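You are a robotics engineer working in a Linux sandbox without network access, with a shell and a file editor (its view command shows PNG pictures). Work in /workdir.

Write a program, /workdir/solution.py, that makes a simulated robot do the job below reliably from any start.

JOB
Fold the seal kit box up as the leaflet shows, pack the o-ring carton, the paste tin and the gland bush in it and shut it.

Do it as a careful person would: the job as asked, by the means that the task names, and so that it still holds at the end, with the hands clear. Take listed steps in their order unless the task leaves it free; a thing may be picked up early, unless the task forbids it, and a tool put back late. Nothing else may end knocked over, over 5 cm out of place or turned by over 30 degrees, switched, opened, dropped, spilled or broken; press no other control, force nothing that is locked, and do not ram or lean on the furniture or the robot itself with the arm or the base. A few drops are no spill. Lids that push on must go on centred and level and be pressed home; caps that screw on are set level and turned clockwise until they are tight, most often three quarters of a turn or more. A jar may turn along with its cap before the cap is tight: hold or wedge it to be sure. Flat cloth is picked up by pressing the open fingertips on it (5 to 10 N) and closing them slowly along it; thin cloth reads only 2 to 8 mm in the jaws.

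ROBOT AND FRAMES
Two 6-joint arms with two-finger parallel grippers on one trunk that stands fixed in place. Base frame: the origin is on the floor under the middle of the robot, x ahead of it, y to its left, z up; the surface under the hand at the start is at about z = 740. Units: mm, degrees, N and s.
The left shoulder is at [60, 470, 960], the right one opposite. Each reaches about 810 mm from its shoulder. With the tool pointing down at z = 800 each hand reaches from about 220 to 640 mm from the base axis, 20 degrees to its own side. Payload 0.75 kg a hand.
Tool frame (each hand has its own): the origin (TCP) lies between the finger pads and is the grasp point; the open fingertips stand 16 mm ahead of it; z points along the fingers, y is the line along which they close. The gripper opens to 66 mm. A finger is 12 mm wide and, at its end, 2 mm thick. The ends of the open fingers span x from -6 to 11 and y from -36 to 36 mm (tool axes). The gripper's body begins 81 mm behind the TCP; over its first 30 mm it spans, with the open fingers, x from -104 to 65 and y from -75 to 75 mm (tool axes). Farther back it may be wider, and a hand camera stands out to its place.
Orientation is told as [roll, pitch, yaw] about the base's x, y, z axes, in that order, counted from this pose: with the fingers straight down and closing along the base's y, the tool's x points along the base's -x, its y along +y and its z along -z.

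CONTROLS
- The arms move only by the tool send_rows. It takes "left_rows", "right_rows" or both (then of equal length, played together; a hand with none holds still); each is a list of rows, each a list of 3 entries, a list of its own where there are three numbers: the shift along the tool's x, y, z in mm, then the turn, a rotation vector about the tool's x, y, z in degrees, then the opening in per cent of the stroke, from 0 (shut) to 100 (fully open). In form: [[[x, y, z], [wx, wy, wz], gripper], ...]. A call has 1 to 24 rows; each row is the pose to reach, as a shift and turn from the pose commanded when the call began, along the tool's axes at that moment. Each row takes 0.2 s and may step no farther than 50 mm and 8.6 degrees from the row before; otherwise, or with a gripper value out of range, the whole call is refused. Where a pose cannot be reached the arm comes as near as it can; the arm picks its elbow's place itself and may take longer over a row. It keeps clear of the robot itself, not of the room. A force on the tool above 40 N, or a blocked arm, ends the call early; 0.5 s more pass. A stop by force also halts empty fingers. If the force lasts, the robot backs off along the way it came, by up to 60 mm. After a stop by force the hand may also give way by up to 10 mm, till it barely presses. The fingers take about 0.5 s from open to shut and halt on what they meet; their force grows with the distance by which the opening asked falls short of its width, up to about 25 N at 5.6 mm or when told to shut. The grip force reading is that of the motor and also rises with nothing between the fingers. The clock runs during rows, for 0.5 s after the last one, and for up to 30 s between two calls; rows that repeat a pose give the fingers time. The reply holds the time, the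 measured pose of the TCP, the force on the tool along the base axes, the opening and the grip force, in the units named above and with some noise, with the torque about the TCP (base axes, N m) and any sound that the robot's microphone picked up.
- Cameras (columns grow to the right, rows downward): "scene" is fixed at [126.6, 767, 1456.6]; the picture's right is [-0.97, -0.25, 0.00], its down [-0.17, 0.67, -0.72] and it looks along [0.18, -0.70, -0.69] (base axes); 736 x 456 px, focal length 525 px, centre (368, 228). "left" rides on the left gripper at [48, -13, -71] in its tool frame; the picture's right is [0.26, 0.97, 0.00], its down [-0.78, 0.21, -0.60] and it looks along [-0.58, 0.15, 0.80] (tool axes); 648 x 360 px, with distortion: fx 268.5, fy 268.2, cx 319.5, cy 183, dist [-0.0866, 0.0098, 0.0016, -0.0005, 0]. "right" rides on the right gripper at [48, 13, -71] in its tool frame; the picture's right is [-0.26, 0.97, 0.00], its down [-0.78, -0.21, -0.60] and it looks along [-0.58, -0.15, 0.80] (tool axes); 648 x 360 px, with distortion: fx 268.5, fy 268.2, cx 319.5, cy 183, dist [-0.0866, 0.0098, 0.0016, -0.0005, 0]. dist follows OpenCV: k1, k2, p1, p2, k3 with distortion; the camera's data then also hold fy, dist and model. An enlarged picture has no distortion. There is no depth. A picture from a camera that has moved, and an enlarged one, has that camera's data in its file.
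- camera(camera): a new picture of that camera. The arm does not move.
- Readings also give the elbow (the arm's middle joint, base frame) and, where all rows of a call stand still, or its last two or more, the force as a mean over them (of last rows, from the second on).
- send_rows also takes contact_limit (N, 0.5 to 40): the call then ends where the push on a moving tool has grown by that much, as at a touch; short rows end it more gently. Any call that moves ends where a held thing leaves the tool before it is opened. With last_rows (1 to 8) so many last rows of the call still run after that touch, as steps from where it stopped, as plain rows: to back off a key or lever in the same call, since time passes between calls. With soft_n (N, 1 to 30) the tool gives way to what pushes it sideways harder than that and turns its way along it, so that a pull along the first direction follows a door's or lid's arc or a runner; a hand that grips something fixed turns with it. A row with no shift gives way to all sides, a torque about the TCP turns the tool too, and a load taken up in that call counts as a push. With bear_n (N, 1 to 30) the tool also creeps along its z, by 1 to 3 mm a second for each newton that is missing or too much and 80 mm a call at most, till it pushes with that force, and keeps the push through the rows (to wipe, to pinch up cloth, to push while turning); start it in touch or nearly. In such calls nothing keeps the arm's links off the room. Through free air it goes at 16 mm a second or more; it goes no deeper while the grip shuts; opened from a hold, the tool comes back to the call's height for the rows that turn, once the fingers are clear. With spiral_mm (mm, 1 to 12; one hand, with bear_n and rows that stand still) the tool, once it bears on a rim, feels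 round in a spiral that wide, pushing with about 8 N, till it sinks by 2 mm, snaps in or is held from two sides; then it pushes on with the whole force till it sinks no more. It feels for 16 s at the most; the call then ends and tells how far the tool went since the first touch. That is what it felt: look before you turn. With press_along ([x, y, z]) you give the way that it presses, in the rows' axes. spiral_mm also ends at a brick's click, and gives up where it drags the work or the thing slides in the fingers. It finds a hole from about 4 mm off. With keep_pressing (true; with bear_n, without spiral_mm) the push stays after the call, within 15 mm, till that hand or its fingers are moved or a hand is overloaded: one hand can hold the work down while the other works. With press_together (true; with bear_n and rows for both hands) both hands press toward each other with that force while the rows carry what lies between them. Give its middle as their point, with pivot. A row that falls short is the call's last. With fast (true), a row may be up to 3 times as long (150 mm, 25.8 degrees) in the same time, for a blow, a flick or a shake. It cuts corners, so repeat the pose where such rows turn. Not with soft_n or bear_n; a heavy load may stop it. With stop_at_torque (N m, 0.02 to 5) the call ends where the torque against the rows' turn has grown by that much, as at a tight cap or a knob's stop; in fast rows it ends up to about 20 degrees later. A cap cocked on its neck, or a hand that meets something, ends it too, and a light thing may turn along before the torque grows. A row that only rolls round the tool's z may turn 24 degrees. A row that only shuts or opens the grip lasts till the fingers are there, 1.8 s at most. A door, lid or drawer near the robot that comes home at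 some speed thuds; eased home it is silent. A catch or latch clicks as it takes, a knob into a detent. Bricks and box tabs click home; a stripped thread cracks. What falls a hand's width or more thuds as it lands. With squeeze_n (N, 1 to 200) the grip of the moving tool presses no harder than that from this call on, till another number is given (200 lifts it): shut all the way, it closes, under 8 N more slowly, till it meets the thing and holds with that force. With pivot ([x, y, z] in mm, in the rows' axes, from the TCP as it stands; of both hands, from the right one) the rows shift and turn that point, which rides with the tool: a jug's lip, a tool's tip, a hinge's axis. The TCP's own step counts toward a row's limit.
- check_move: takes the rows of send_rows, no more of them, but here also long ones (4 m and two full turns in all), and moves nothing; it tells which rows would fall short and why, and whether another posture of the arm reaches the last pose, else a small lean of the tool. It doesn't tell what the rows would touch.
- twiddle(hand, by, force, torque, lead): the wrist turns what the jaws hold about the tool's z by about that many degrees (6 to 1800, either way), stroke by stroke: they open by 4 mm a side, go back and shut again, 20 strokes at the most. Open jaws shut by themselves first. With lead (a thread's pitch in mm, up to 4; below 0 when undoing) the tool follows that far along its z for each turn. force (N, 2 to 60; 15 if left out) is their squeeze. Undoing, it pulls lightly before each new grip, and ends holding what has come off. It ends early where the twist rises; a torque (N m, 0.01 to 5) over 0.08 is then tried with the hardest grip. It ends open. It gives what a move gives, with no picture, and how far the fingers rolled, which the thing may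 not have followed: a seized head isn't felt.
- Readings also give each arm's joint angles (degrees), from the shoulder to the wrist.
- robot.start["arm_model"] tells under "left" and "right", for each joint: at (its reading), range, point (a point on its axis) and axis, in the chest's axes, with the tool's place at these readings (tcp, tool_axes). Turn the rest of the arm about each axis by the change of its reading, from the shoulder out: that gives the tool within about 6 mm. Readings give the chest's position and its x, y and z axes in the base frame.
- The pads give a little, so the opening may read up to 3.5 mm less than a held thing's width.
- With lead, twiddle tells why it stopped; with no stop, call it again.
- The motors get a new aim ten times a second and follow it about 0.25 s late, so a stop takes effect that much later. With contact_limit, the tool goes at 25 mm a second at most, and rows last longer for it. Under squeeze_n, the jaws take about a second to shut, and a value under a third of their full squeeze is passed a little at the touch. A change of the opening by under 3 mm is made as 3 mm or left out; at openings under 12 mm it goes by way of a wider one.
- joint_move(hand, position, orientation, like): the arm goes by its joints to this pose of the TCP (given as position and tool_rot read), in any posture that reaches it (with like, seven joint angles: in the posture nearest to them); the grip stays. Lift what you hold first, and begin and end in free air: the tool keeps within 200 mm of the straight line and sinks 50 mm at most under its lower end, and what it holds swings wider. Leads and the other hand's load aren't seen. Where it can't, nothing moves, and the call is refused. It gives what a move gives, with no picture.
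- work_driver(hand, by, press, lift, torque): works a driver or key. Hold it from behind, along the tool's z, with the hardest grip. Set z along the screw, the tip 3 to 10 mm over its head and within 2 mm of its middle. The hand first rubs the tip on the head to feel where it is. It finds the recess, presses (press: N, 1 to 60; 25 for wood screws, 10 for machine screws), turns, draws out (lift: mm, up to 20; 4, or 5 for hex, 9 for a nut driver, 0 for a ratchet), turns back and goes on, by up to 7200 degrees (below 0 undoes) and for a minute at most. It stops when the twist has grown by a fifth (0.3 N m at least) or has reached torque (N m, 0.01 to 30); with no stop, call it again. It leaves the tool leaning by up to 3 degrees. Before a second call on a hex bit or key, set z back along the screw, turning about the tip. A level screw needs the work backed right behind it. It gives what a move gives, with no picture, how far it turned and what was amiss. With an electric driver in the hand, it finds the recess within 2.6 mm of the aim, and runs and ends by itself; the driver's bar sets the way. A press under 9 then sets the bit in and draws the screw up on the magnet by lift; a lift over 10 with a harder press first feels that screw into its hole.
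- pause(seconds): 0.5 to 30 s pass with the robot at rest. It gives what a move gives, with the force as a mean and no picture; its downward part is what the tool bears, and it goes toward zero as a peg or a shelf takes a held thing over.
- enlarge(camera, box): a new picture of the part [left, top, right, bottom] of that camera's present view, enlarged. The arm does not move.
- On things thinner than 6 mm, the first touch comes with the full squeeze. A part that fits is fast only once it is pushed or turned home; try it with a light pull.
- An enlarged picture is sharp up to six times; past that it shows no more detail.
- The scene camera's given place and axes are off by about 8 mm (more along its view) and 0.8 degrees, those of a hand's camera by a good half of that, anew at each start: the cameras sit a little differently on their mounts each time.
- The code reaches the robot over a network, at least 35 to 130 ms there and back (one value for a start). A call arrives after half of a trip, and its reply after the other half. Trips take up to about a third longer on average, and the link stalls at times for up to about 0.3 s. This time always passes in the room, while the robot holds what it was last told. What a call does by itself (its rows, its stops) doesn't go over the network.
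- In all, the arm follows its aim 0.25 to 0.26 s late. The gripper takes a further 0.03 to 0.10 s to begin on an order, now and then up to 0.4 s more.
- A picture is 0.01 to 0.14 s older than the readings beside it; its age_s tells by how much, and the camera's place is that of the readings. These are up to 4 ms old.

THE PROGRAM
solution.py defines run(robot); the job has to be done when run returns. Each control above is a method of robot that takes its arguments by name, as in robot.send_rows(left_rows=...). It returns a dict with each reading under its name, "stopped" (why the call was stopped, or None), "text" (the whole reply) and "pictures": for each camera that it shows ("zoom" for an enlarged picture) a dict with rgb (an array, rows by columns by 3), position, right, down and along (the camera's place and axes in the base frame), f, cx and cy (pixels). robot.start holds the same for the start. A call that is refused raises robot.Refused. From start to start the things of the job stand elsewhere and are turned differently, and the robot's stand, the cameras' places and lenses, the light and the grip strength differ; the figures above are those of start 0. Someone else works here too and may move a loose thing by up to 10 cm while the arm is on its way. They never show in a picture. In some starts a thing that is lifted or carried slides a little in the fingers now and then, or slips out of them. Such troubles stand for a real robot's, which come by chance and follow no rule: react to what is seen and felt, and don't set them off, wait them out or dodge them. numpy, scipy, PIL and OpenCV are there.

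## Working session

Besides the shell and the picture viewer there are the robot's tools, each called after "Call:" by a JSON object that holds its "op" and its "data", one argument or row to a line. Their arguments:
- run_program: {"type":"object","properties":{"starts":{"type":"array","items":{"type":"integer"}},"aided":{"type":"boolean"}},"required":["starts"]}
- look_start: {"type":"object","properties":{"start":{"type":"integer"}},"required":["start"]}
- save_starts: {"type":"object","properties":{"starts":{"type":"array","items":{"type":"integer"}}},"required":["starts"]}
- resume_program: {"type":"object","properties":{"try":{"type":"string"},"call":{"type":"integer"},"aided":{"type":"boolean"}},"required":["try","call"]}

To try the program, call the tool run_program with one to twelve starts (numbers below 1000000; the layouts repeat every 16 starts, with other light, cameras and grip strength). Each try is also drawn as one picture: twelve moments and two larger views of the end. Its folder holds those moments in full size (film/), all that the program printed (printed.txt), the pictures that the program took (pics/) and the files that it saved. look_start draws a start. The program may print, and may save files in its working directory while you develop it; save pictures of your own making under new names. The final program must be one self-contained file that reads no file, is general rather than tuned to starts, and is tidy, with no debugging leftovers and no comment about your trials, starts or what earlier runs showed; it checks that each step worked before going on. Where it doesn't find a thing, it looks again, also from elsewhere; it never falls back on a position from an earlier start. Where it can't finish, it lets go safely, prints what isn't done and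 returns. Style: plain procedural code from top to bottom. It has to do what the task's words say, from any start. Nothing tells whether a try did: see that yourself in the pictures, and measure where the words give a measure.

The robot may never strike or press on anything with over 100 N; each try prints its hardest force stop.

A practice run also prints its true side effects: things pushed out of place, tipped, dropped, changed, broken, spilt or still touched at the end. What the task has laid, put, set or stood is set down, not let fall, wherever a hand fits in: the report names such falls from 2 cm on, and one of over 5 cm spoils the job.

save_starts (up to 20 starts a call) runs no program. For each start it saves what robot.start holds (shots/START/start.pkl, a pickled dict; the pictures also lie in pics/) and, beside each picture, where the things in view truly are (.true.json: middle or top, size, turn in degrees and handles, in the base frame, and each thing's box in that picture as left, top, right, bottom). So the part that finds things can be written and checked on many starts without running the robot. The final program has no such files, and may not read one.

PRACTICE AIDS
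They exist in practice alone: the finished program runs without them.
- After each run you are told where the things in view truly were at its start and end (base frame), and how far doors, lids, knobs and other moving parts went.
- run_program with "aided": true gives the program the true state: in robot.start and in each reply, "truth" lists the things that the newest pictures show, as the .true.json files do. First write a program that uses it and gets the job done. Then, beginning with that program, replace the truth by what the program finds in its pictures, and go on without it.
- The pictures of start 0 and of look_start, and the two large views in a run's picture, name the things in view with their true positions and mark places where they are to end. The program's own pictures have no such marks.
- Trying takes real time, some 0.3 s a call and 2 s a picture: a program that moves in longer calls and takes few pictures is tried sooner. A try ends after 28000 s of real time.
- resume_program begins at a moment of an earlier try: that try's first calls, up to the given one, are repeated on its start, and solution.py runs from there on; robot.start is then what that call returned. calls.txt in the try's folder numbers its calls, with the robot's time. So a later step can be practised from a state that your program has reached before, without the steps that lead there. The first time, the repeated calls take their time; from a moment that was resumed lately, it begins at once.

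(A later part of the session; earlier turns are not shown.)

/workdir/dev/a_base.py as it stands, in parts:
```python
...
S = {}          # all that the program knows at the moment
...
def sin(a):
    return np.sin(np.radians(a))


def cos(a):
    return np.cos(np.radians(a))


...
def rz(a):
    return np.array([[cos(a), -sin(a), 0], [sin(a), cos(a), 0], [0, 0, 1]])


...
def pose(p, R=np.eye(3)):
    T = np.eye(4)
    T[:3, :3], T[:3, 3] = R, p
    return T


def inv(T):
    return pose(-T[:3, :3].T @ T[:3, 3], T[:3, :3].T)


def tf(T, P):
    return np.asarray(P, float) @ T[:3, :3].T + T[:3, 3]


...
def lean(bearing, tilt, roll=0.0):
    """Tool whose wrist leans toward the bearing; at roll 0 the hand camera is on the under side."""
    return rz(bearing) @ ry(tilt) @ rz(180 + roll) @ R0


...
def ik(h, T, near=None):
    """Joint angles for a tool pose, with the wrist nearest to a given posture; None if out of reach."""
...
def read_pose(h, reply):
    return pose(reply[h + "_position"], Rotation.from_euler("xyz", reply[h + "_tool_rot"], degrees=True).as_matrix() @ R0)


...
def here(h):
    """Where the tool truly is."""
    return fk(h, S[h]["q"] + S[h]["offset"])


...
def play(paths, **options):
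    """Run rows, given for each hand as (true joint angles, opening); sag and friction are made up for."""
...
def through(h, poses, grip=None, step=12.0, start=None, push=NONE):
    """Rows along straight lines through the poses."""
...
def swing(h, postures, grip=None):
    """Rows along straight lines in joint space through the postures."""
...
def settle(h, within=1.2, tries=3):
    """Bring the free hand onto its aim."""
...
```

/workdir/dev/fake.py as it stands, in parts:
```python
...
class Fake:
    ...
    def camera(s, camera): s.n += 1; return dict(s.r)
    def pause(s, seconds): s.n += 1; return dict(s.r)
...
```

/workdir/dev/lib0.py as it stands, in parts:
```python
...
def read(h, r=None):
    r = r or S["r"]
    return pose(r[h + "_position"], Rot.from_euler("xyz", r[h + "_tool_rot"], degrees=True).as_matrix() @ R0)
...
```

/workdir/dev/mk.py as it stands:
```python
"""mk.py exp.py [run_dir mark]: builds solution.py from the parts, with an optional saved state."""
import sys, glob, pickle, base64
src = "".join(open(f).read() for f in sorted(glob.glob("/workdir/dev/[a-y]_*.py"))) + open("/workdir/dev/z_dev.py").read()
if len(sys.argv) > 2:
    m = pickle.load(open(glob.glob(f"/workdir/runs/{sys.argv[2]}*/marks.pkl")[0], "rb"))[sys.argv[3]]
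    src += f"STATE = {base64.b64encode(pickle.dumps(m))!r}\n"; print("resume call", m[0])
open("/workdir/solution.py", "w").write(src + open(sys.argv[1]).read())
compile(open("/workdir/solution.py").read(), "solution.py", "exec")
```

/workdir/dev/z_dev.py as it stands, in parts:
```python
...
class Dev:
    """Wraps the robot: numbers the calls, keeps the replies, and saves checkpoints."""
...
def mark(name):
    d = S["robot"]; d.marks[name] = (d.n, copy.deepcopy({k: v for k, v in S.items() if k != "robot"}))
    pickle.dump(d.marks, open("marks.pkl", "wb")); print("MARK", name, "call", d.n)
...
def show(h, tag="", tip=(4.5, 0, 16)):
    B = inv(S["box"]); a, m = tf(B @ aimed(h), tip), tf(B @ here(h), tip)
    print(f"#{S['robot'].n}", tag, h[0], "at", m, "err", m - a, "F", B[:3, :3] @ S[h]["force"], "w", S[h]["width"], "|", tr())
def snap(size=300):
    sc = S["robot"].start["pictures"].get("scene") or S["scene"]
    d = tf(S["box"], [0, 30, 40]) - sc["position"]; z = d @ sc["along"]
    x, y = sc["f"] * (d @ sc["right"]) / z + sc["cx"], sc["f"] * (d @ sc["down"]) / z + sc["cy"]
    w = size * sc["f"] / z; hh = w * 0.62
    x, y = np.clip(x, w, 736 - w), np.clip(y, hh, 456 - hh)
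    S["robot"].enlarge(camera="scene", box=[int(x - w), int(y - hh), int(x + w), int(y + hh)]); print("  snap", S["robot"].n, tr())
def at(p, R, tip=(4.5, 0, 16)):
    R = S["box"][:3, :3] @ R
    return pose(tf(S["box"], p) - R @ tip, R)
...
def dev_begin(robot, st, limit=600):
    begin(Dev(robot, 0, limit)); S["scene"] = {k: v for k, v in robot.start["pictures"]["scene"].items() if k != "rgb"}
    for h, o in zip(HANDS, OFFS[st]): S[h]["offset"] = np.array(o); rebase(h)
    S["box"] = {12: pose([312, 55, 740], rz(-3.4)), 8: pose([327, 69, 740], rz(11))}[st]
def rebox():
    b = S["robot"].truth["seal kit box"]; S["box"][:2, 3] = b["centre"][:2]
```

```bash
cd /workdir; cat runs/013_start12/printed.txt | cut -c1-220 | head -30
```

```text
#6  r at [-19.6  71.6   5.1] err [0.4 1.6 2.1] F [-1.1 -5.9  3.4] w 0.0 |  box [312.0, 55.0, 741.0] -3.0 t0
#7 5 r at [-20.6  70.5   2.5] err [-0.6  0.5 -0.5] F [1.7 5.1 4. ] w 0.0 |  box [312.0, 55.0, 741.0] -3.0 t0
   told [-15.7   6.6  -4. ] t: 11.3
#8 pause r at [-20.7  70.3   2.5] err [-0.7  0.3 -0.5] F [1.7 3.5 5.8] w 0.0 |  box [312.0, 55.0, 741.0] -3.0 t0
#9 other moved r at [-20.7  70.3   2.5] err [-0.7  0.3 -0.5] F [1.3 3.4 6.4] w 0.0 |  box [312.0, 55.0, 741.0] -3.0 t0
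#10 10 r at [-20.5  70.5   2.4] err [-0.5  0.5 -0.6] F [0.7 3.3 9.2] w 0.0 |  box [312.0, 55.0, 741.0] -3.0 t0
   told [-17.    2.5 -11.7] t: 15.5
#11 pause r at [-20.5  70.5   2.4] err [-0.5  0.5 -0.6] F [1.9 3.  9. ] w 0.0 |  box [312.0, 55.0, 741.0] -3.0 t0
#12 other moved r at [-20.6  70.5   2.4] err [-0.6  0.5 -0.6] F [1.9 3.4 8.8] w 0.0 |  box [312.0, 55.0, 741.0] -3.0 t0
#13 15 r at [-20.6  70.5   2.4] err [-0.6  0.5 -0.6] F [1.5 2.8 7.3] w 0.0 |  box [312.0, 55.0, 741.0] -3.0 t0
   told [-18.2  -1.6 -19.3] t: 19.8
#14 pause r at [-20.6  70.5   2.5] err [-0.6  0.5 -0.5] F [0.8 3.4 7.8] w 0.0 |  box [312.0, 55.0, 741.0] -3.0 t0
#15 other moved r at [-20.6  70.5   2.5] err [-0.6  0.5 -0.5] F [1.4 3.6 7.6] w 0.0 |  box [312.0, 55.0, 741.0] -3.0 t0
#16 20 r at [-20.6  70.5   2.5] err [-0.6  0.5 -0.5] F [1.3 2.8 7.4] w 0.0 |  box [312.0, 55.0, 741.0] -3.0 t0
   told [-19.4  -5.8 -27. ] t: 24.0
#17 pause r at [-20.6  70.5   2.5] err [-0.6  0.5 -0.5] F [1.4 2.6 7.1] w 0.0 |  box [312.0, 55.0, 741.0] -3.0 t0
#18 other moved r at [-20.6  70.5   2.5] err [-0.6  0.5 -0.5] F [0.6 2.6 8. ] w 0.0 |  box [312.0, 55.0, 741.0] -3.0 t0
#19 25 r at [-20.6  70.5   2.5] err [-0.6  0.5 -0.5] F [1.4 2.3 8.1] w 0.0 |  box [312.0, 55.0, 741.0] -3.0 t0
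   told [-20.6 -10.1 -34.4] t: 28.2
#20 pause r at [-20.6  70.4   2.5] err [-0.6  0.4 -0.5] F [1.8 1.8 7.6] w 0.0 |  box [312.0, 55.0, 741.0] -3.0 t0
#21 other moved r at [-20.7  70.4   2.5] err [-0.7  0.4 -0.5] F [0.3 2.9 8.2] w 0.0 |  box [312.0, 55.0, 741.0] -3.0 t0
#22 30 r at [-20.7  70.4   2.5] err [-0.7  0.4 -0.5] F [0.7 2.7 6.9] w 0.0 |  box [312.0, 55.0, 741.0] -3.0 t0
   told [-21.7 -14.4 -41.8] t: 32.5
#23 pause r at [-20.7  70.4   2.5] err [-0.7  0.4 -0.5] F [1.  1.9 6.6] w 0.0 |  box [312.0, 55.0, 741.0] -3.0 t0
#24 other moved r at [-20.7  70.4   2.5] err [-0.7  0.4 -0.5] F [1.3 2.1 7.3] w 0.0 |  box [312.0, 55.0, 741.0] -3.0 t0
t: 35.9
left_position: [427.6, 296.3, 1042.9]
left_tool_rot: [0.6, 1.4, -25.7]
left_contact_force: [-0.5, 1.0, -0.2]
left_torque: [0.03, -0.03, 0.09]
```

```bash
cd /workdir; cat > dev/x5.py <<'E'
def run(robot):
    d = Dev(robot, 12, 200); R = read_pose("right", robot.start)[:3, :3]
    for v in ([0, 0, -10], [0, 0, -30], [30, 0, -30], [-30, 0, 0], [0, 30, -30], [0, -30, -30]):
        r = robot.check_move(right_rows=[[(R.T @ v).tolist(), [0, 0, 0], 0]]); print(v, r["text"][:600])
    print(r.keys())
    for k, j in enumerate(robot.start.get("arm_model", {}).get("right", {}).get("joints", [])): print(j)
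E
python3 dev/mk.py dev/x5.py; python3 -c "
import pickle
d=pickle.load(open('shots/12/start.pkl','rb')); print(d['arm_model']['right'])"
```

```text
{'at': [40.88, 8.82, 0.0, 88.92, -0.04, 83.46, 40.62], 'range': [[-175.0, 175.0], [-104.0, 70.0], [0.0, 0.0], [2.0, 178.0], [-175.0, 175.0], [-105.0, 126.0], [-175.0, 175.0]], 'point': [[60.0, -470.0, -48.0], [60.0, -470.0, 0.0], [60.0, -470.0, 0.0], [139.3, -401.4, 287.3], [289.1, -271.7, 260.4], [364.0, -206.8, 246.9], [362.4, -208.3, 142.2]], 'axis': [[0.0, 0.0, 1.0], [-0.6545, 0.7561, 0.0], [0.0, 0.0, 0.0], [-0.6545, 0.7561, 0.0], [0.7492, 0.6485, -0.1347], [-0.6545, 0.756, -0.0008], [-0.0153, -0.0143, -0.9998]], 'slides': [False, False, False, False, False, False, False], 'tcp': [361.1, -209.7, 47.2], 'tool_axes': [[-0.9999, -0.0037, 0.0146], [-0.0039, 0.9999, -0.0142], [-0.0145, -0.0143, -0.9998]]}
```

Call:
{"op": "resume_program", "data": {
  "try": "013_start12",
  "call": 12,
  "aided": true
}}

```text
start 12: the program ran to its end; ended at 20 s after 6 calls; force stops 0; side effects: kit box is still touched; picture: runs/014_start12/film.png
truly, at the start (base frame, mm): seal kit box middle [312.0, 55.0, 741.0], turned -3.0 degrees; o-ring carton middle [492.0, -113.0, 750.0], turned -86.0 degrees; seal kit box inside top [312.0, 57.0, 743.0], turned -3.0 degrees; paste tin middle [343.0, -240.0, 749.0], turned -52.0 degrees; gland bush middle [261.0, -166.0, 750.0], turned -93.0 degrees; jack ram middle [432.0, -407.0, 820.0], turned -90.0 degrees; seal kit box inner wall middle [302.0, -109.0, 741.0], turned to -0.0 degrees (shut 90.0, open 0.0); seal kit box wall top middle [304.0, -81.0, 741.0], turned to -0.0 degrees (shut 90.0, open 0.0); wiper ring middle [344.0, -409.0, 769.0], turned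 -90.0 degrees; seal kit box right front ear middle [417.0, -58.0, 741.0], turned to -0.0 degrees (shut 90.0, open 0.0); seal kit box front wall middle [306.0, -52.0, 741.0], turned to -0.0 degrees (shut 90.0, open 0.0); seal kit box left side middle [200.0, 62.0, 741.0], turned to -0.0 degrees (shut 90.0, open 0.0); seal kit box back wall middle [318.0, 162.0, 741.0], turned to -0.0 degrees (shut 90.0, open 0.0); oil tank middle [512.0, -417.0, 808.0], turned -90.0 degrees; seal kit box left front ear middle [194.0, -46.0, 741.0], turned to -0.0 degrees (shut 90.0, open 0.0); seal kit box left back ear middle [206.0, 168.0, 741.0], turned to 0.0 degrees (shut 90.0, open 0.0)
truly, at the end (base frame, mm): seal kit box middle [312.0, 55.0, 741.0], turned -3.0 degrees; o-ring carton middle [492.0, -113.0, 750.0], turned -86.0 degrees; seal kit box inside top [312.0, 57.0, 743.0], turned -3.0 degrees; paste tin middle [343.0, -240.0, 749.0], turned -52.0 degrees; gland bush middle [261.0, -166.0, 750.0], turned -93.0 degrees; seal kit box back wall middle [318.0, 162.0, 741.0], turned to 0.0 degrees (shut 90.0, open 0.0); seal kit box left back ear middle [206.0, 168.0, 741.0], turned to 0.0 degrees (shut 90.0, open 0.0); seal kit box left side middle [200.0, 62.0, 741.0], turned to 0.0 degrees (shut 90.0, open 0.0); seal kit box right back ear middle [429.0, 156.0, 741.0], turned to 0.0 degrees (shut 90.0, open 0.0); seal kit box lid middle [323.0, 264.0, 741.0], turned to -0.0 degrees (shut 90.0, open 0.0); seal kit box right side middle [424.0, 49.0, 742.0], turned to 0.0 degrees (shut 90.0, open 0.0); seal kit box left lid wing middle [222.0, 273.0, 741.0], turned to 0.0 degrees (shut 90.0, open 0.0); seal kit box front wall middle [306.0, -52.0, 742.0], turned to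 -0.0 degrees (shut 90.0, open 0.0); seal kit box right lid wing middle [425.0, 262.0, 742.0], turned to -0.0 degrees (shut 90.0, open 0.0); seal kit box wall top middle [304.0, -81.0, 742.0], turned to -0.0 degrees (shut 90.0, open 0.0); seal kit box right front ear middle [417.0, -58.0, 742.0], turned to -0.0 degrees (shut 90.0, open 0.0)
truly, parts that move: seal kit box inner wall turns from 90 (shut) to 0 (open) degrees: -0 at the start, -0 to -0 on the way, -0 at the end; seal kit box wall top turns from 90 (shut) to 0 (open) degrees: -0 at the start, -0 to -0 on the way, -0 at the end; seal kit box right front ear turns from 90 (shut) to 0 (open) degrees: -0 at the start, -0 to -0 on the way, -0 at the end; seal kit box front wall turns from 90 (shut) to 0 (open) degrees: -0 at the start, -0 to -0 on the way, -0 at the end; seal kit box left side turns from 90 (shut) to 0 (open) degrees: -0 at the start, -0 to -0 on the way, 0 at the end; seal kit box back wall turns from 90 (shut) to 0 (open) degrees: -0 at the start, -0 to -0 on the way, 0 at the end; seal kit box left front ear turns from 90 (shut) to 0 (open) degrees: -0 at the start, -0 to -0 on the way, -0 at the end; seal kit box left back ear turns from 90 (shut) to 0 (open) degrees: 0 at the start, 0 to 0 on the way, 0 at the end
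[0, 0, -10] right hand would fall short: row 1 (row 1: the arm would meet the robot's body; short by 6.0 mm and 0.0 degrees; another posture of the arm reaches the last pose)
[0, 0, -30] right hand would fall short: row 1 (row 1: the arm would meet the robot's body; short by 26.0 mm and 0.0 degrees; no clear posture reaches the last pose from here; it does with the tool turned by [-6.0, 13.0, 5.0] degrees about the base axes)
[30, 0, -30] every row is in reach
[-30, 0, 0] right hand would fall short: row 1 (row 1: the arm would meet the robot's body; short by 30.0 mm and 0.0 degrees; no clear posture reaches the last pose from here; it does with the tool turned by [10.0, 23.0, 17.0] degrees about the base axes)
[0, 30, -30] right hand would fall short: row 1 (row 1: the arm would meet the robot's body; short by 37.0 mm and 0.0 degrees; another posture of the arm reaches the last pose)
[0, -30, -30] right hand would fall short: row 1 (row 1: the arm would meet the robot's body; short by 39.0 mm and 0.0 degrees; no clear posture reaches the last pose from here; it does with the tool turned by [-14.0, 6.0, -1.0] degrees about the base axes)
dict_keys(['stopped', 'text', 'right hand would fall short', 'truth', 'pictures'])
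```

```bash
cd /workdir; python3 - <<'E'
s=open('dev/z_dev.py').read()
s=s.replace('''    b = S["robot"].truth["seal kit box"]; S["box"][:2, 3] = b["centre"][:2]''','''    t = S["robot"].fresh; b = t["seal kit box"]; S["box"] = pose([*b["centre"][:2], 740], rz(b["yaw"]))''')
open('dev/z_dev.py','w').write(s)
E
cat > dev/x6.py <<'E'
def run(robot):
    dev_begin(robot, 12); B = S["box"][:3, :3]
    Rl = lean(0, 3, 90); tip = (4.5, 33, 16)
    Rr = lean(-105, 30, 0); rt = (9, 0, 18)
    ql = ik("left", at([180, 90, 90], Rl, tip)); qr = ik("right", at([-10, 60, 50], Rr)); print(ql, qr, tip)
    play({"left": swing("left", [ql], 100)}); play({"right": swing("right", [qr], 0)})
    play({"right": through("right", [at([-10, 60, 12], Rr, rt)])}); settle("right")
    play({"right": through("right", [at([-10, 60, 3], Rr, rt)], step=5, push=[0, 0, -6])}); show("right", "", rt)
    play({"right": through("right", [at([20, 60, 3], Rr, rt)], step=5, push=[3, 0, -6])}); show("right", "drag", rt)
    S["robot"].camera(camera="left"); rebox(); p = tf(inv(S["box"]) @ here("right"), rt)
    play({"right": through("right", [at([p[0], p[1], 3], Rr, rt)], push=[0, 0, -16])}); show("right", "", rt); mark("held")
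    N = 6; v = 60
    play({"left": through("left", [at([144, v, 20], Rl, tip), at([144, v, 8], Rl, tip)])}); settle("left")
    play({"left": through("left", [at([144, v, 2], Rl, tip)], step=5) + through("left", [at([144, v, 2], Rl, tip)], push=[0, 0, -3])[-1:]}); show("left", "down", tip)
    z0 = tf(inv(S["box"]) @ here("left"), tip)[2]; S["robot"].camera(camera="left"); mark("down")
    rows = through("left", [at([138, v, z0], Rl, tip)], step=3, push=[0, 0, -3]); q = rows[-1][0]
    rows += [(q, 100, B @ [-f, 0, -3]) for f in (N / 2, N, N)]
    play({"left": rows}); show("left", "load", tip)
    u0 = tf(inv(S["box"]) @ here("left"), tip)[0]
    for As in ((0, 6, 12), (18, 24), (30, 36), (42, 48), (54, 60), (66, 72)):
        rows = []
        for a in As:
            q = ik("left", at([u0 - 51 + 51 * cos(a), v, z0 + 51 * sin(a)], Rl, tip), q); rows.append((q, 100, B @ [-N * cos(a) - 2 * sin(a), 0, -N * sin(a) + 2 * cos(a)]))
        play({"left": rows}); show("left", a, tip); show("right", "", rt)
    S["robot"].camera(camera="left"); snap()
    play({"left": through("left", [at([150, v, 60], Rl, tip)])}); show("left", "off", tip)
    S["robot"].pause(seconds=10); show("left", "wait", tip); mark("off")
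E
python3 dev/mk.py dev/x6.py && timeout 60 python3 dev/fake.py 12 | cut -c1-150 | grep -v '^#'
```

```text
[ 39.2  43.4  64.    1.8  75.1 -54.7] [66.4 48.3 68.7  4.7 33.3 -8.5] (4.5, 33, 16)
MARK held call 7
MARK down call 10
  snap 19  box [312.0, 55.0, 741.0] -3.0 t0
MARK off call 21
calls 21
```

Call:
{"op": "run_program", "data": {
  "starts": [12],
  "aided": true
}}

```text
start 12: the program ran to its end; ended at 39 s after 24 calls; force stops 0; side effects: none; picture: runs/015_start12/film.png
truly, at the start (base frame, mm): seal kit box middle [312.0, 55.0, 741.0], turned -3.0 degrees; o-ring carton middle [492.0, -113.0, 750.0], turned -86.0 degrees; seal kit box inside top [312.0, 57.0, 743.0], turned -3.0 degrees; paste tin middle [343.0, -240.0, 749.0], turned -52.0 degrees; gland bush middle [261.0, -166.0, 750.0], turned -93.0 degrees; jack ram middle [432.0, -407.0, 820.0], turned -90.0 degrees; seal kit box inner wall middle [302.0, -109.0, 741.0], turned to -0.0 degrees (shut 90.0, open 0.0); seal kit box wall top middle [304.0, -81.0, 741.0], turned to -0.0 degrees (shut 90.0, open 0.0); wiper ring middle [344.0, -409.0, 769.0], turned -90.0 degrees; seal kit box right front ear middle [417.0, -58.0, 741.0], turned to -0.0 degrees (shut 90.0, open 0.0); seal kit box front wall middle [306.0, -52.0, 741.0], turned to -0.0 degrees (shut 90.0, open 0.0); seal kit box left side middle [200.0, 62.0, 741.0], turned to -0.0 degrees (shut 90.0, open 0.0); seal kit box back wall middle [318.0, 162.0, 741.0], turned to -0.0 degrees (shut 90.0, open 0.0); oil tank middle [512.0, -417.0, 808.0], turned -90.0 degrees; seal kit box left front ear middle [194.0, -46.0, 741.0], turned to -0.0 degrees (shut 90.0, open 0.0); seal kit box left back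 ear middle [206.0, 168.0, 741.0], turned to 0.0 degrees (shut 90.0, open 0.0)
truly, at the end (base frame, mm): seal kit box middle [329.0, 60.0, 742.0], turned -3.0 degrees; o-ring carton middle [492.0, -113.0, 750.0], turned -86.0 degrees; seal kit box inside top [329.0, 62.0, 743.0], turned -3.0 degrees; paste tin middle [343.0, -240.0, 749.0], turned -52.0 degrees; gland bush middle [261.0, -166.0, 750.0], turned -93.0 degrees; seal kit box back wall middle [334.0, 167.0, 742.0], turned to 0.0 degrees (shut 90.0, open 0.0); seal kit box right side middle [441.0, 54.0, 742.0], turned to 0.0 degrees (shut 90.0, open 0.0); seal kit box right back ear middle [446.0, 161.0, 742.0], turned to 0.0 degrees (shut 90.0, open 0.0); seal kit box left side middle [217.0, 66.0, 742.0], turned to 0.0 degrees (shut 90.0, open 0.0); seal kit box left back ear middle [222.0, 172.0, 742.0], turned to 0.0 degrees (shut 90.0, open 0.0); seal kit box front wall middle [323.0, -47.0, 742.0], turned to 0.0 degrees (shut 90.0, open 0.0); seal kit box right front ear middle [435.0, -53.0, 742.0], turned to 0.0 degrees (shut 90.0, open 0.0); seal kit box lid middle [339.0, 269.0, 741.0], turned to -0.0 degrees (shut 90.0, open 0.0); seal kit box right lid wing middle [441.0, 267.0, 742.0], turned to 0.0 degrees (shut 90.0, open 0.0); seal kit box wall top middle [322.0, -76.0, 742.0], turned to 0.0 degrees (shut 90.0, open 0.0); seal kit box left lid wing middle [238.0, 277.0, 742.0], turned to 0.0 degrees (shut 90.0, open 0.0)
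truly, parts that move: seal kit box inner wall turns from 90 (shut) to 0 (open) degrees: -0 at the start, -0 to -0 on the way, -0 at the end; seal kit box wall top turns from 90 (shut) to 0 (open) degrees: -0 at the start, -0 to -0 on the way, 0 at the end; seal kit box right front ear turns from 90 (shut) to 0 (open) degrees: -0 at the start, -0 to -0 on the way, 0 at the end; seal kit box front wall turns from 90 (shut) to 0 (open) degrees: -0 at the start, -0 to -0 on the way, 0 at the end; seal kit box left side turns from 90 (shut) to 0 (open) degrees: -0 at the start, -0 to -0 on the way, 0 at the end; seal kit box back wall turns from 90 (shut) to 0 (open) degrees: -0 at the start, -0 to -0 on the way, 0 at the end; seal kit box left front ear turns from 90 (shut) to 0 (open) degrees: -0 at the start, -0 to -0 on the way, 0 at the end; seal kit box left back ear turns from 90 (shut) to 0 (open) degrees: 0 at the start, 0 to 0 on the way, 0 at the end
[ 39.2  43.4  64.    1.8  75.1 -54.7] [66.4 48.3 68.7  4.7 33.3 -8.5] (4.5, 33, 16)
#6  r at [-9.6 57.8  2.5] err [ 0.4 -2.2 -0.5] F [-0.5 -4.6  8.2] w 0.0 |  box [312.0, 56.0, 741.0] -3.0 t0
#7 drag r at [19.4 60.4  2.9] err [-0.6  0.4 -0.1] F [-5.9 -9.1  6.3] w 0.0 |  box [333.0, 59.0, 741.0] -3.0 t0
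#9  r at [-0.7 55.   2.7] err [ 0.3 -0.2 -0.3] F [ 3.3  5.7 11.8] w 0.0 |  box [333.0, 59.0, 741.0] -3.0 t0
MARK held call 9
#12 down l at [146.9  58.3   2.3] err [ 2.9 -1.7  0.3] F [-0.5  2.6  5.4] w 66.0 |  box [333.0, 59.0, 741.0] -3.0 t0
MARK down call 13
#14 load l at [140.2  61.2   2.4] err [2.2 1.2 0.1] F [10.9 -4.2  1.4] w 66.0 |  box [333.0, 58.0, 741.0] -3.0 t0
#15 12 l at [138.4  61.    7.7] err [-0.6  1.  -5.2] F [12.5 -7.  -6.1] w 66.0 | far=6 box [333.0, 58.0, 741.0] -3.0 t0
#15  r at [-1.4 54.6  2.7] err [-0.4 -0.5 -0.3] F [ 3.8  5.  12.9] w 0.0 | far=6 box [333.0, 58.0, 741.0] -3.0 t0
#16 24 l at [123.6  52.   16. ] err [-12.2  -8.   -7. ] F [ 8.3 -7.4 -4.7] w 66.0 |  box [332.0, 58.0, 741.0] -3.0 t0
#16  r at [-1.8 54.6  2.7] err [-0.8 -0.6 -0.3] F [ 3.8  5.5 11.4] w 0.0 |  box [332.0, 58.0, 741.0] -3.0 t0
#17 36 l at [119.2  55.3  23.4] err [-11.3  -4.7  -8.9] F [ 9.3 -6.3 -4.7] w 66.0 |  box [332.0, 58.0, 741.0] -3.0 t0
#17  r at [-1.8 54.6  2.7] err [-0.8 -0.6 -0.3] F [ 3.6  4.8 12.1] w 0.0 |  box [332.0, 58.0, 741.0] -3.0 t0
#18 48 l at [114.1  54.6  30.1] err [ -9.2  -5.4 -10.1] F [ 7.6 -6.8 -3.5] w 66.0 |  box [332.0, 58.0, 741.0] -3.0 t0
#18  r at [-1.8 54.6  2.7] err [-0.8 -0.6 -0.3] F [ 3.   4.8 12.4] w 0.0 |  box [332.0, 58.0, 741.0] -3.0 t0
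#19 60 l at [107.6  60.   31.3] err [ -7.    0.  -15.1] F [12.2 -8.9 -7.4] w 66.0 |  box [332.0, 58.0, 741.0] -3.0 t0
#19  r at [-2.1 54.6  2.6] err [-1.2 -0.5 -0.4] F [ 2.9  4.6 11.9] w 0.0 |  box [332.0, 58.0, 741.0] -3.0 t0
#20 72 l at [100.6  66.   31.5] err [ -4.3   6.  -19.3] F [ 12.6  -9.  -11.9] w 66.0 |  box [329.0, 60.0, 741.0] -3.0 t0
#20  r at [-6.6 56.   3. ] err [-5.6  0.9 -0. ] F [ 1.   4.5 11.6] w 0.0 |  box [329.0, 60.0, 741.0] -3.0 t0
  snap 22  box [329.0, 60.0, 741.0] -3.0 t0
#23 off l at [128.7  50.   37. ] err [-21.3 -10.  -23. ] F [-19.3   9.7 -14.8] w 66.0 |  box [329.0, 60.0, 742.0] -3.0 t0
#24 wait l at [128.7  50.   37. ] err [-21.3 -10.  -23. ] F [-19.3   9.7 -14.8] w 66.0 |  box [329.0, 60.0, 742.0] -3.0 t0
MARK off call 24
```

```bash
cd /workdir; head -12 runs/015_start12/printed.txt | cut -c1-220
```

```text
[ 39.2  43.4  64.    1.8  75.1 -54.7] [66.4 48.3 68.7  4.7 33.3 -8.5] (4.5, 33, 16)
#6  r at [-9.6 57.8  2.5] err [ 0.4 -2.2 -0.5] F [-0.5 -4.6  8.2] w 0.0 |  box [312.0, 56.0, 741.0] -3.0 t0
#7 drag r at [19.4 60.4  2.9] err [-0.6  0.4 -0.1] F [-5.9 -9.1  6.3] w 0.0 |  box [333.0, 59.0, 741.0] -3.0 t0
#9  r at [-0.7 55.   2.7] err [ 0.3 -0.2 -0.3] F [ 3.3  5.7 11.8] w 0.0 |  box [333.0, 59.0, 741.0] -3.0 t0
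MARK held call 9
#12 down l at [146.9  58.3   2.3] err [ 2.9 -1.7  0.3] F [-0.5  2.6  5.4] w 66.0 |  box [333.0, 59.0, 741.0] -3.0 t0
MARK down call 13
#14 load l at [140.2  61.2   2.4] err [2.2 1.2 0.1] F [10.9 -4.2  1.4] w 66.0 |  box [333.0, 58.0, 741.0] -3.0 t0
#15 12 l at [138.4  61.    7.7] err [-0.6  1.  -5.2] F [12.5 -7.  -6.1] w 66.0 | far=6 box [333.0, 58.0, 741.0] -3.0 t0
#15  r at [-1.4 54.6  2.7] err [-0.4 -0.5 -0.3] F [ 3.8  5.  12.9] w 0.0 | far=6 box [333.0, 58.0, 741.0] -3.0 t0
#16 24 l at [123.6  52.   16. ] err [-12.2  -8.   -7. ] F [ 8.3 -7.4 -4.7] w 66.0 |  box [332.0, 58.0, 741.0] -3.0 t0
#16  r at [-1.8 54.6  2.7] err [-0.8 -0.6 -0.3] F [ 3.8  5.5 11.4] w 0.0 |  box [332.0, 58.0, 741.0] -3.0 t0
```

```bash
cd /workdir; cat > dev/x7.py <<'E'
def run(robot):
    dev_begin(robot, 12); B = S["box"][:3, :3]
    Rl = lean(0, 2, -90); tip = (4.5, -33, 16)
    Rr = lean(-100, 35, 0); rt = (9, 0, 18)
    ql = ik("left", at([180, 90, 90], Rl, tip)); qr = ik("right", at([0, 55, 50], Rr)); print(ql, qr, tip)
    play({"left": swing("left", [ql], 100)}); play({"right": swing("right", [qr], 0)})
    play({"right": through("right", [at([0, 55, 12], Rr, rt)])}); settle("right")
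    play({"right": through("right", [at([0, 55, 3], Rr, rt)], step=5, push=[0, 0, -3])}); show("right", "", rt)
    play({"right": through("right", [at([0, 55, 3], Rr, rt)], push=[0, 0, -22])}); show("right", "", rt)
    S["robot"].camera(camera="left"); mark("held")
    N = 14; v = 65
    play({"left": through("left", [at([144, v, 20], Rl, tip), at([144, v, 8], Rl, tip)])}); settle("left")
    play({"left": through("left", [at([144, v, 2], Rl, tip)], step=5) + through("left", [at([144, v, 2], Rl, tip)], push=[0, 0, -3])[-1:]}); show("left", "down", tip)
    z0 = tf(inv(S["box"]) @ here("left"), tip)[2]; S["robot"].camera(camera="left"); mark("down")
    rows = through("left", [at([138, v, z0], Rl, tip)], step=3, push=[0, 0, -3]); q = rows[-1][0]
    rows += [(q, 100, B @ [-f, 0, -3]) for f in (N / 3, N / 1.5, N, N)]
    play({"left": rows}); show("left", "load", tip); show("right", "", rt)
    u0 = tf(inv(S["box"]) @ here("left"), tip)[0]
    for As in ((0, 6), (12,), (18,), (24,), (30,), (36,), (42, 48), (54, 60)):
        rows = []
        for a in As:
            t = min(4, a * 0.25)
            q = ik("left", at([u0 - 51 + 51 * cos(a), v, z0 + 51 * sin(a)], Rl, tip), q); rows.append((q, 100, B @ [-N * cos(a) - t * sin(a), 0, -N * sin(a) + t * cos(a)]))
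        play({"left": rows}); show("left", a, tip)
        if S["robot"].truth["right side"]["now"] < 2 and a > 6: break
    show("right", "", rt); S["robot"].camera(camera="left"); snap()
    play({"left": through("left", [at([150, v, 60], Rl, tip)])}); show("left", "off", tip)
    S["robot"].pause(seconds=10); show("left", "wait", tip); mark("off")
E
python3 dev/mk.py dev/x7.py && timeout 60 python3 dev/fake.py 12 2>&1| cut -c1-150 | grep -v '^#'
```

```text
[ 38.7  41.6  67.4   1.2  72.6 124.9] [ 63.8  46.4  74.5  17.   25.7 -25.9] (4.5, -33, 16)
MARK held call 6
MARK down call 9
Traceback (most recent call last):
  File "/workdir/dev/fake.py", line 30, in <module>
    f = Fake(); ns["run"](f); print("calls", f.n)
                ~~~~~~~~~^^^
  File "solution.py", line 339, in run
    if S["robot"].truth["right side"]["now"] < 2 and a > 6: break
       ~~~~~~~~~~~~~~~~^^^^^^^^^^^^^^
KeyError: 'right side'
```

Call:
{"op": "run_program", "data": {
  "starts": [12],
  "aided": true
}}

```text
start 12: the program ran to its end; ended at 34 s after 20 calls; force stops 0; side effects: kit box is still touched; picture: runs/016_start12/film.png
truly, at the start (base frame, mm): seal kit box middle [312.0, 55.0, 741.0], turned -3.0 degrees; o-ring carton middle [492.0, -113.0, 750.0], turned -86.0 degrees; seal kit box inside top [312.0, 57.0, 743.0], turned -3.0 degrees; paste tin middle [343.0, -240.0, 749.0], turned -52.0 degrees; gland bush middle [261.0, -166.0, 750.0], turned -93.0 degrees; jack ram middle [432.0, -407.0, 820.0], turned -90.0 degrees; seal kit box inner wall middle [302.0, -109.0, 741.0], turned to -0.0 degrees (shut 90.0, open 0.0); seal kit box wall top middle [304.0, -81.0, 741.0], turned to -0.0 degrees (shut 90.0, open 0.0); wiper ring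 middle [344.0, -409.0, 769.0], turned -90.0 degrees; seal kit box right front ear middle [417.0, -58.0, 741.0], turned to -0.0 degrees (shut 90.0, open 0.0); seal kit box front wall middle [306.0, -52.0, 741.0], turned to -0.0 degrees (shut 90.0, open 0.0); seal kit box left side middle [200.0, 62.0, 741.0], turned to -0.0 degrees (shut 90.0, open 0.0); seal kit box back wall middle [318.0, 162.0, 741.0], turned to -0.0 degrees (shut 90.0, open 0.0); oil tank middle [512.0, -417.0, 808.0], turned -90.0 degrees; seal kit box left front ear middle [194.0, -46.0, 741.0], turned to -0.0 degrees (shut 90.0, open 0.0); seal kit box left back ear middle [206.0, 168.0, 741.0], turned to 0.0 degrees (shut 90.0, open 0.0)
truly, at the end (base frame, mm): seal kit box middle [307.0, 57.0, 741.0], turned -2.0 degrees; o-ring carton middle [492.0, -113.0, 750.0], turned -86.0 degrees; seal kit box inside top [307.0, 59.0, 743.0], turned -2.0 degrees; paste tin middle [343.0, -240.0, 749.0], turned -52.0 degrees; gland bush middle [261.0, -166.0, 750.0], turned -93.0 degrees; seal kit box back wall middle [311.0, 164.0, 741.0], turned to 0.0 degrees (shut 90.0, open 0.0); seal kit box right back ear middle [423.0, 160.0, 742.0], turned to 0.0 degrees (shut 90.0, open 0.0); seal kit box right side middle [419.0, 53.0, 742.0], turned to 0.3 degrees (shut 90.0, open 0.0); seal kit box left side middle [195.0, 61.0, 742.0], turned to 0.0 degrees (shut 90.0, open 0.0); seal kit box left back ear middle [199.0, 168.0, 742.0], turned to 0.0 degrees (shut 90.0, open 0.0); seal kit box lid middle [315.0, 266.0, 742.0], turned to -0.0 degrees (shut 90.0, open 0.0); seal kit box front wall middle [303.0, -50.0, 742.0], turned to 0.0 degrees (shut 90.0, open 0.0); seal kit box right lid wing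 middle [416.0, 266.0, 742.0], turned to 0.0 degrees (shut 90.0, open 0.0); seal kit box wall top middle [302.0, -79.0, 742.0], turned to 0.0 degrees (shut 90.0, open 0.0); seal kit box right front ear middle [415.0, -54.0, 742.0], turned to 0.0 degrees (shut 90.0, open 0.0); seal kit box left lid wing middle [213.0, 273.0, 742.0], turned to 0.0 degrees (shut 90.0, open 0.0)
truly, parts that move: seal kit box inner wall turns from 90 (shut) to 0 (open) degrees: -0 at the start, -0 to -0 on the way, -0 at the end; seal kit box wall top turns from 90 (shut) to 0 (open) degrees: -0 at the start, -0 to -0 on the way, 0 at the end; seal kit box right front ear turns from 90 (shut) to 0 (open) degrees: -0 at the start, -0 to -0 on the way, 0 at the end; seal kit box front wall turns from 90 (shut) to 0 (open) degrees: -0 at the start, -0 to -0 on the way, 0 at the end; seal kit box left side turns from 90 (shut) to 0 (open) degrees: -0 at the start, -0 to -0 on the way, 0 at the end; seal kit box back wall turns from 90 (shut) to 0 (open) degrees: -0 at the start, -0 to -0 on the way, 0 at the end; seal kit box left front ear turns from 90 (shut) to 0 (open) degrees: -0 at the start, -0 to -0 on the way, 0 at the end; seal kit box left back ear turns from 90 (shut) to 0 (open) degrees: 0 at the start, 0 to 0 on the way, 0 at the end
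[ 38.7  41.6  67.4   1.2  72.6 124.9] [ 63.8  46.4  74.5  17.   25.7 -25.9] (4.5, -33, 16)
#5  r at [ 0.3 55.4  2.8] err [ 0.3  0.4 -0.2] F [-3.  -8.5  6.6] w 0.0 |  box [312.0, 56.0, 741.0] -3.0 t0
#6  r at [ 0.3 55.4  2.6] err [ 0.3  0.4 -0.4] F [ 1.8  7.3 16. ] w 0.0 |  box [312.0, 56.0, 741.0] -3.0 t0
MARK held call 7
#9 down l at [142.9  65.9   2.4] err [-1.1  0.9  0.4] F [-4.1  4.4  8.3] w 65.8 |  box [312.0, 56.0, 741.0] -3.0 t0
MARK down call 10
#11 load l at [138.5  66.6   2.8] err [0.5 1.6 0.3] F [17.3 -4.4  7.2] w 65.9 |  box [312.0, 56.0, 741.0] -3.0 t0
#11  r at [ 0.2 55.4  2.6] err [ 0.2  0.4 -0.4] F [ 0.7  3.5 17.6] w 0.0 |  box [312.0, 56.0, 741.0] -3.0 t0
#12 6 l at [136.4  67.1   4.8] err [-1.8  2.1 -2.9] F [12.3 -1.5 -3.9] w 66.0 | far=3 box [310.0, 56.0, 741.0] -3.0 t0
#13 12 l at [134.8  67.4   8.3] err [-2.6  2.4 -4.8] F [16.4 -5.1 -5.3] w 66.0 | far=6 box [309.0, 56.0, 741.0] -3.0 t0
#14 18 l at [133.1  68.6  11.9] err [-2.9  3.6 -6.3] F [16.1 -4.3 -5.8] w 66.0 | far=10 box [309.0, 57.0, 741.0] -3.0 t0
#15 24 l at [131.   69.9  16.2] err [-3.1  4.9 -6.9] F [16.9 -5.6 -6.2] w 66.0 | far=15 box [308.0, 57.0, 741.0] -2.0 t0
#16 30 l at [103.1  52.8  15.4] err [-28.6 -12.2 -12.5] F [ 6.4 -7.1 -3.3] w 66.0 |  box [307.0, 57.0, 741.0] -2.0 t0
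#16  r at [-4.9 56.   2.8] err [-4.9  1.  -0.2] F [-1.7  2.3 16.9] w 0.0 |  box [307.0, 57.0, 741.0] -2.0 t0
  snap 18  box [307.0, 57.0, 741.0] -2.0 t0
#19 off l at [147.1  65.9  56.1] err [-2.9  0.9 -3.9] F [-0.  -0.9 -4. ] w 66.0 |  box [307.0, 57.0, 741.0] -2.0 t0
#20 wait l at [147.1  65.9  56.1] err [-2.9  0.9 -3.9] F [-0.  -0.9 -4. ] w 66.0 |  box [307.0, 57.0, 741.0] -2.0 t0
MARK off call 20
```

```bash
cd /workdir; python3 - <<'E'
s=open('dev/x7.py').read()
s=s.replace("lean(0, 2, -90)","lean(0, 4, -90)").replace("N = 14","N = 24").replace("min(4, a * 0.25)","min(7, a * 0.3)")
s=s.replace('''play({"left": rows}); show("left", "load", tip)''','''qr = S["right"]["aim"]; rr = [(qr, 0, B @ [f, 0, -26]) for f in (0, 0, 0, 3, 6, 9, 9)]
    play({"left": rows, "right": rr}); show("left", "load", tip)''')
s=s.replace('S["robot"].truth["right side"]["now"]','S["robot"].truth.get("right side", {"now": 9})["now"]')
s=s.replace("(42, 48), (54, 60))","(42, 48), (54, 60), (66, 72))")
open('dev/x7.py','w').write(s)
E
python3 dev/mk.py dev/x7.py && timeout 60 python3 dev/fake.py 12 2>&1| cut -c1-150 | grep -v '^#'
```

```text
[ 38.2  42.9  64.8   2.4  75.6 124.2] [ 63.8  46.4  74.5  17.   25.7 -25.9] (4.5, -33, 16)
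MARK held call 6
MARK down call 9
  snap 21  box [312.0, 55.0, 741.0] -3.0 t0
Traceback (most recent call last):
  File "/workdir/dev/fake.py", line 30, in <module>
    f = Fake(); ns["run"](f); print("calls", f.n)
                ~~~~~~~~~^^^
  File "solution.py", line 342, in run
    play({"left": through("left", [at([150, v, 60], Rl, tip)])}); show("left", "off", tip)
    ~~~~^^^^^^^^^^^^^^^^^^^^^^^^^^^^^^^^^^^^^^^^^^^^^^^^^^^^^^^^
  File "solution.py", line 211, in play
    reply = S["robot"].send_rows(**rows, **options)
  File "solution.py", line 275, in g
    r = f(**kw); s.n += 1; s.last = r; s.note(r)
  File "/workdir/dev/fake.py", line 20, in send_rows
    assert d <= 50 and a <= 8.6 and 0 <= g <= 100, (d, a, g)
           ^^^^^^^^^^^^^^^^^^^^^^^^^^^^^^^^^^^^^^
AssertionError: (np.float64(51.56981483452197), np.float64(5.3025988140318105), 100.0)
```

Call:
{"op": "run_program", "data": {
  "starts": [12],
  "aided": true
}}

```text
start 12: the program crashed; ended at 29 s after 26 calls; force stops 0; side effects: kit box is still touched; picture: runs/017_start12/film.png
truly, at the start (base frame, mm): seal kit box middle [312.0, 55.0, 741.0], turned -3.0 degrees; o-ring carton middle [492.0, -113.0, 750.0], turned -86.0 degrees; seal kit box inside top [312.0, 57.0, 743.0], turned -3.0 degrees; paste tin middle [343.0, -240.0, 749.0], turned -52.0 degrees; gland bush middle [261.0, -166.0, 750.0], turned -93.0 degrees; jack ram middle [432.0, -407.0, 820.0], turned -90.0 degrees; seal kit box inner wall middle [302.0, -109.0, 741.0], turned to -0.0 degrees (shut 90.0, open 0.0); seal kit box wall top middle [304.0, -81.0, 741.0], turned to -0.0 degrees (shut 90.0, open 0.0); wiper ring middle [344.0, -409.0, 769.0], turned -90.0 degrees; seal kit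 box right front ear middle [417.0, -58.0, 741.0], turned to -0.0 degrees (shut 90.0, open 0.0); seal kit box front wall middle [306.0, -52.0, 741.0], turned to -0.0 degrees (shut 90.0, open 0.0); seal kit box left side middle [200.0, 62.0, 741.0], turned to -0.0 degrees (shut 90.0, open 0.0); seal kit box back wall middle [318.0, 162.0, 741.0], turned to -0.0 degrees (shut 90.0, open 0.0); oil tank middle [512.0, -417.0, 808.0], turned -90.0 degrees; seal kit box left front ear middle [194.0, -46.0, 741.0], turned to -0.0 degrees (shut 90.0, open 0.0); seal kit box left back ear middle [206.0, 168.0, 741.0], turned to 0.0 degrees (shut 90.0, open 0.0)
truly, at the end (base frame, mm): seal kit box middle [309.0, 56.0, 741.0], turned -3.0 degrees; o-ring carton middle [492.0, -113.0, 750.0], turned -86.0 degrees; seal kit box inside top [309.0, 58.0, 743.0], turned -3.0 degrees; paste tin middle [343.0, -240.0, 749.0], turned -52.0 degrees; gland bush middle [261.0, -166.0, 750.0], turned -93.0 degrees; seal kit box back wall middle [314.0, 164.0, 742.0], turned to 0.0 degrees (shut 90.0, open 0.0); seal kit box right back ear middle [426.0, 158.0, 743.0], turned to 0.0 degrees (shut 90.0, open 0.0); seal kit box right side middle [421.0, 51.0, 743.0], turned to 3.0 degrees (shut 90.0, open 0.0); seal kit box left side middle [197.0, 62.0, 742.0], turned to 0.0 degrees (shut 90.0, open 0.0); seal kit box left back ear middle [202.0, 168.0, 742.0], turned to 0.0 degrees (shut 90.0, open 0.0); seal kit box lid middle [319.0, 266.0, 742.0], turned to -0.0 degrees (shut 90.0, open 0.0); seal kit box front wall middle [304.0, -51.0, 742.0], turned to 0.0 degrees (shut 90.0, open 0.0); seal kit box right lid wing middle [421.0, 264.0, 742.0], turned to 0.0 degrees (shut 90.0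, open 0.0); seal kit box wall top middle [303.0, -80.0, 742.0], turned to -0.0 degrees (shut 90.0, open 0.0); seal kit box left lid wing middle [218.0, 274.0, 742.0], turned to 0.0 degrees (shut 90.0, open 0.0); seal kit box right front ear middle [416.0, -56.0, 743.0], turned to -0.0 degrees (shut 90.0, open 0.0)
truly, parts that move: seal kit box inner wall turns from 90 (shut) to 0 (open) degrees: -0 at the start, -0 to -0 on the way, -0 at the end; seal kit box wall top turns from 90 (shut) to 0 (open) degrees: -0 at the start, -0 to -0 on the way, -0 at the end; seal kit box right front ear turns from 90 (shut) to 0 (open) degrees: -0 at the start, -0 to -0 on the way, -0 at the end; seal kit box front wall turns from 90 (shut) to 0 (open) degrees: -0 at the start, -0 to -0 on the way, 0 at the end; seal kit box left side turns from 90 (shut) to 0 (open) degrees: -0 at the start, -0 to -0 on the way, 0 at the end; seal kit box back wall turns from 90 (shut) to 0 (open) degrees: -0 at the start, -0 to -0 on the way, 0 at the end; seal kit box left front ear turns from 90 (shut) to 0 (open) degrees: -0 at the start, -0 to -0 on the way, 0 at the end; seal kit box left back ear turns from 90 (shut) to 0 (open) degrees: 0 at the start, 0 to 0 on the way, 0 at the end
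held call 7
#12 down l at [146.1  66.3   2.2] err [2.1 1.3 0.2] F [-4.3  3.6  5.4] w 66.0 |  box [312.0, 56.0, 741.0] -3.0 t0
MARK down call 13
#14 load l at [138.4  67.    2.2] err [ 0.4  2.  -0.1] F [13.9  2.   6.1] w 66.0 |  box [312.0, 56.0, 741.0] -3.0 t0
#14  r at [-0.6 55.3  2.9] err [-0.6  0.3 -0.1] F [-8.3 -5.  19.4] w 0.0 |  box [312.0, 56.0, 741.0] -3.0 t0
#15 6 l at [136.4  67.6   3.5] err [-1.8  2.6 -4.1] F [16.6  0.7 -4.1] w 66.0 | far=2 box [311.0, 56.0, 741.0] -3.0 t0
#16 12 l at [136.1  67.9   8.9] err [-1.2  2.9 -3.9] F [21.3 -2.9 -4.5] w 66.0 | far=7 box [310.0, 56.0, 741.0] -3.0 t0
#17 18 l at [135.1  67.9  13.8] err [-0.8  2.9 -4.2] F [23.6 -2.6 -3.8] w 66.0 | far=13 box [310.0, 56.0, 741.0] -3.0 t0
#18 24 l at [132.6  68.4  19.7] err [-1.3  3.4 -3.3] F [17.8  0.3 -1.8] w 66.0 | far=19 box [309.0, 56.0, 741.0] -3.0 t0
#19 30 l at [102.   48.8  17.5] err [-29.5 -16.2 -10.2] F [15.5 -8.3 -1.1] w 64.7 | far=3 box [309.0, 56.0, 741.0] -3.0 t0
#20 36 l at [101.7  49.7  18.2] err [-26.9 -15.3 -14. ] F [ 15.5 -11.1  -4.9] w 64.5 | far=3 box [309.0, 56.0, 741.0] -3.0 t0
#21 48 l at [87.8 56.  19.1] err [-33.7  -9.  -21. ] F [ 8.1 -5.8 -3.2] w 65.9 | far=3 box [309.0, 56.0, 741.0] -3.0 t0
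#22 60 l at [78.8 56.1 23.9] err [-34.1  -8.9 -22.5] F [ 7.6 -6.9 -3.9] w 66.0 | far=3 box [309.0, 56.0, 741.0] -3.0 t0
#23 72 l at [75.2 62.1 26.3] err [-28.   -2.9 -24.5] F [ 7.4 -6.  -4.2] w 66.0 | far=3 box [309.0, 56.0, 741.0] -3.0 t0
#23  r at [-1.9 55.7  2.6] err [-1.9  0.7 -0.4] F [-7.  -1.7 17.5] w 0.0 | far=3 box [309.0, 56.0, 741.0] -3.0 t0
  snap 25 far=3 box [309.0, 56.0, 741.0] -3.0 t0
Traceback (most recent call last):
  File "solution.py", line 342, in run
    play({"left": through("left", [at([150, v, 60], Rl, tip)])}); show("left", "off", tip)
    ~~~~^^^^^^^^^^^^^^^^^^^^^^^^^^^^^^^^^^^^^^^^^^^^^^^^^^^^^^^^
  File "solution.py", line 211, in play
    reply = S["robot"].send_rows(**rows, **options)
  File "solution.py", line 275, in g
    r = f(**kw); s.n += 1; s.last = r; s.note(r)
Refused: row 1 steps farther than a row can; nothing moved
```

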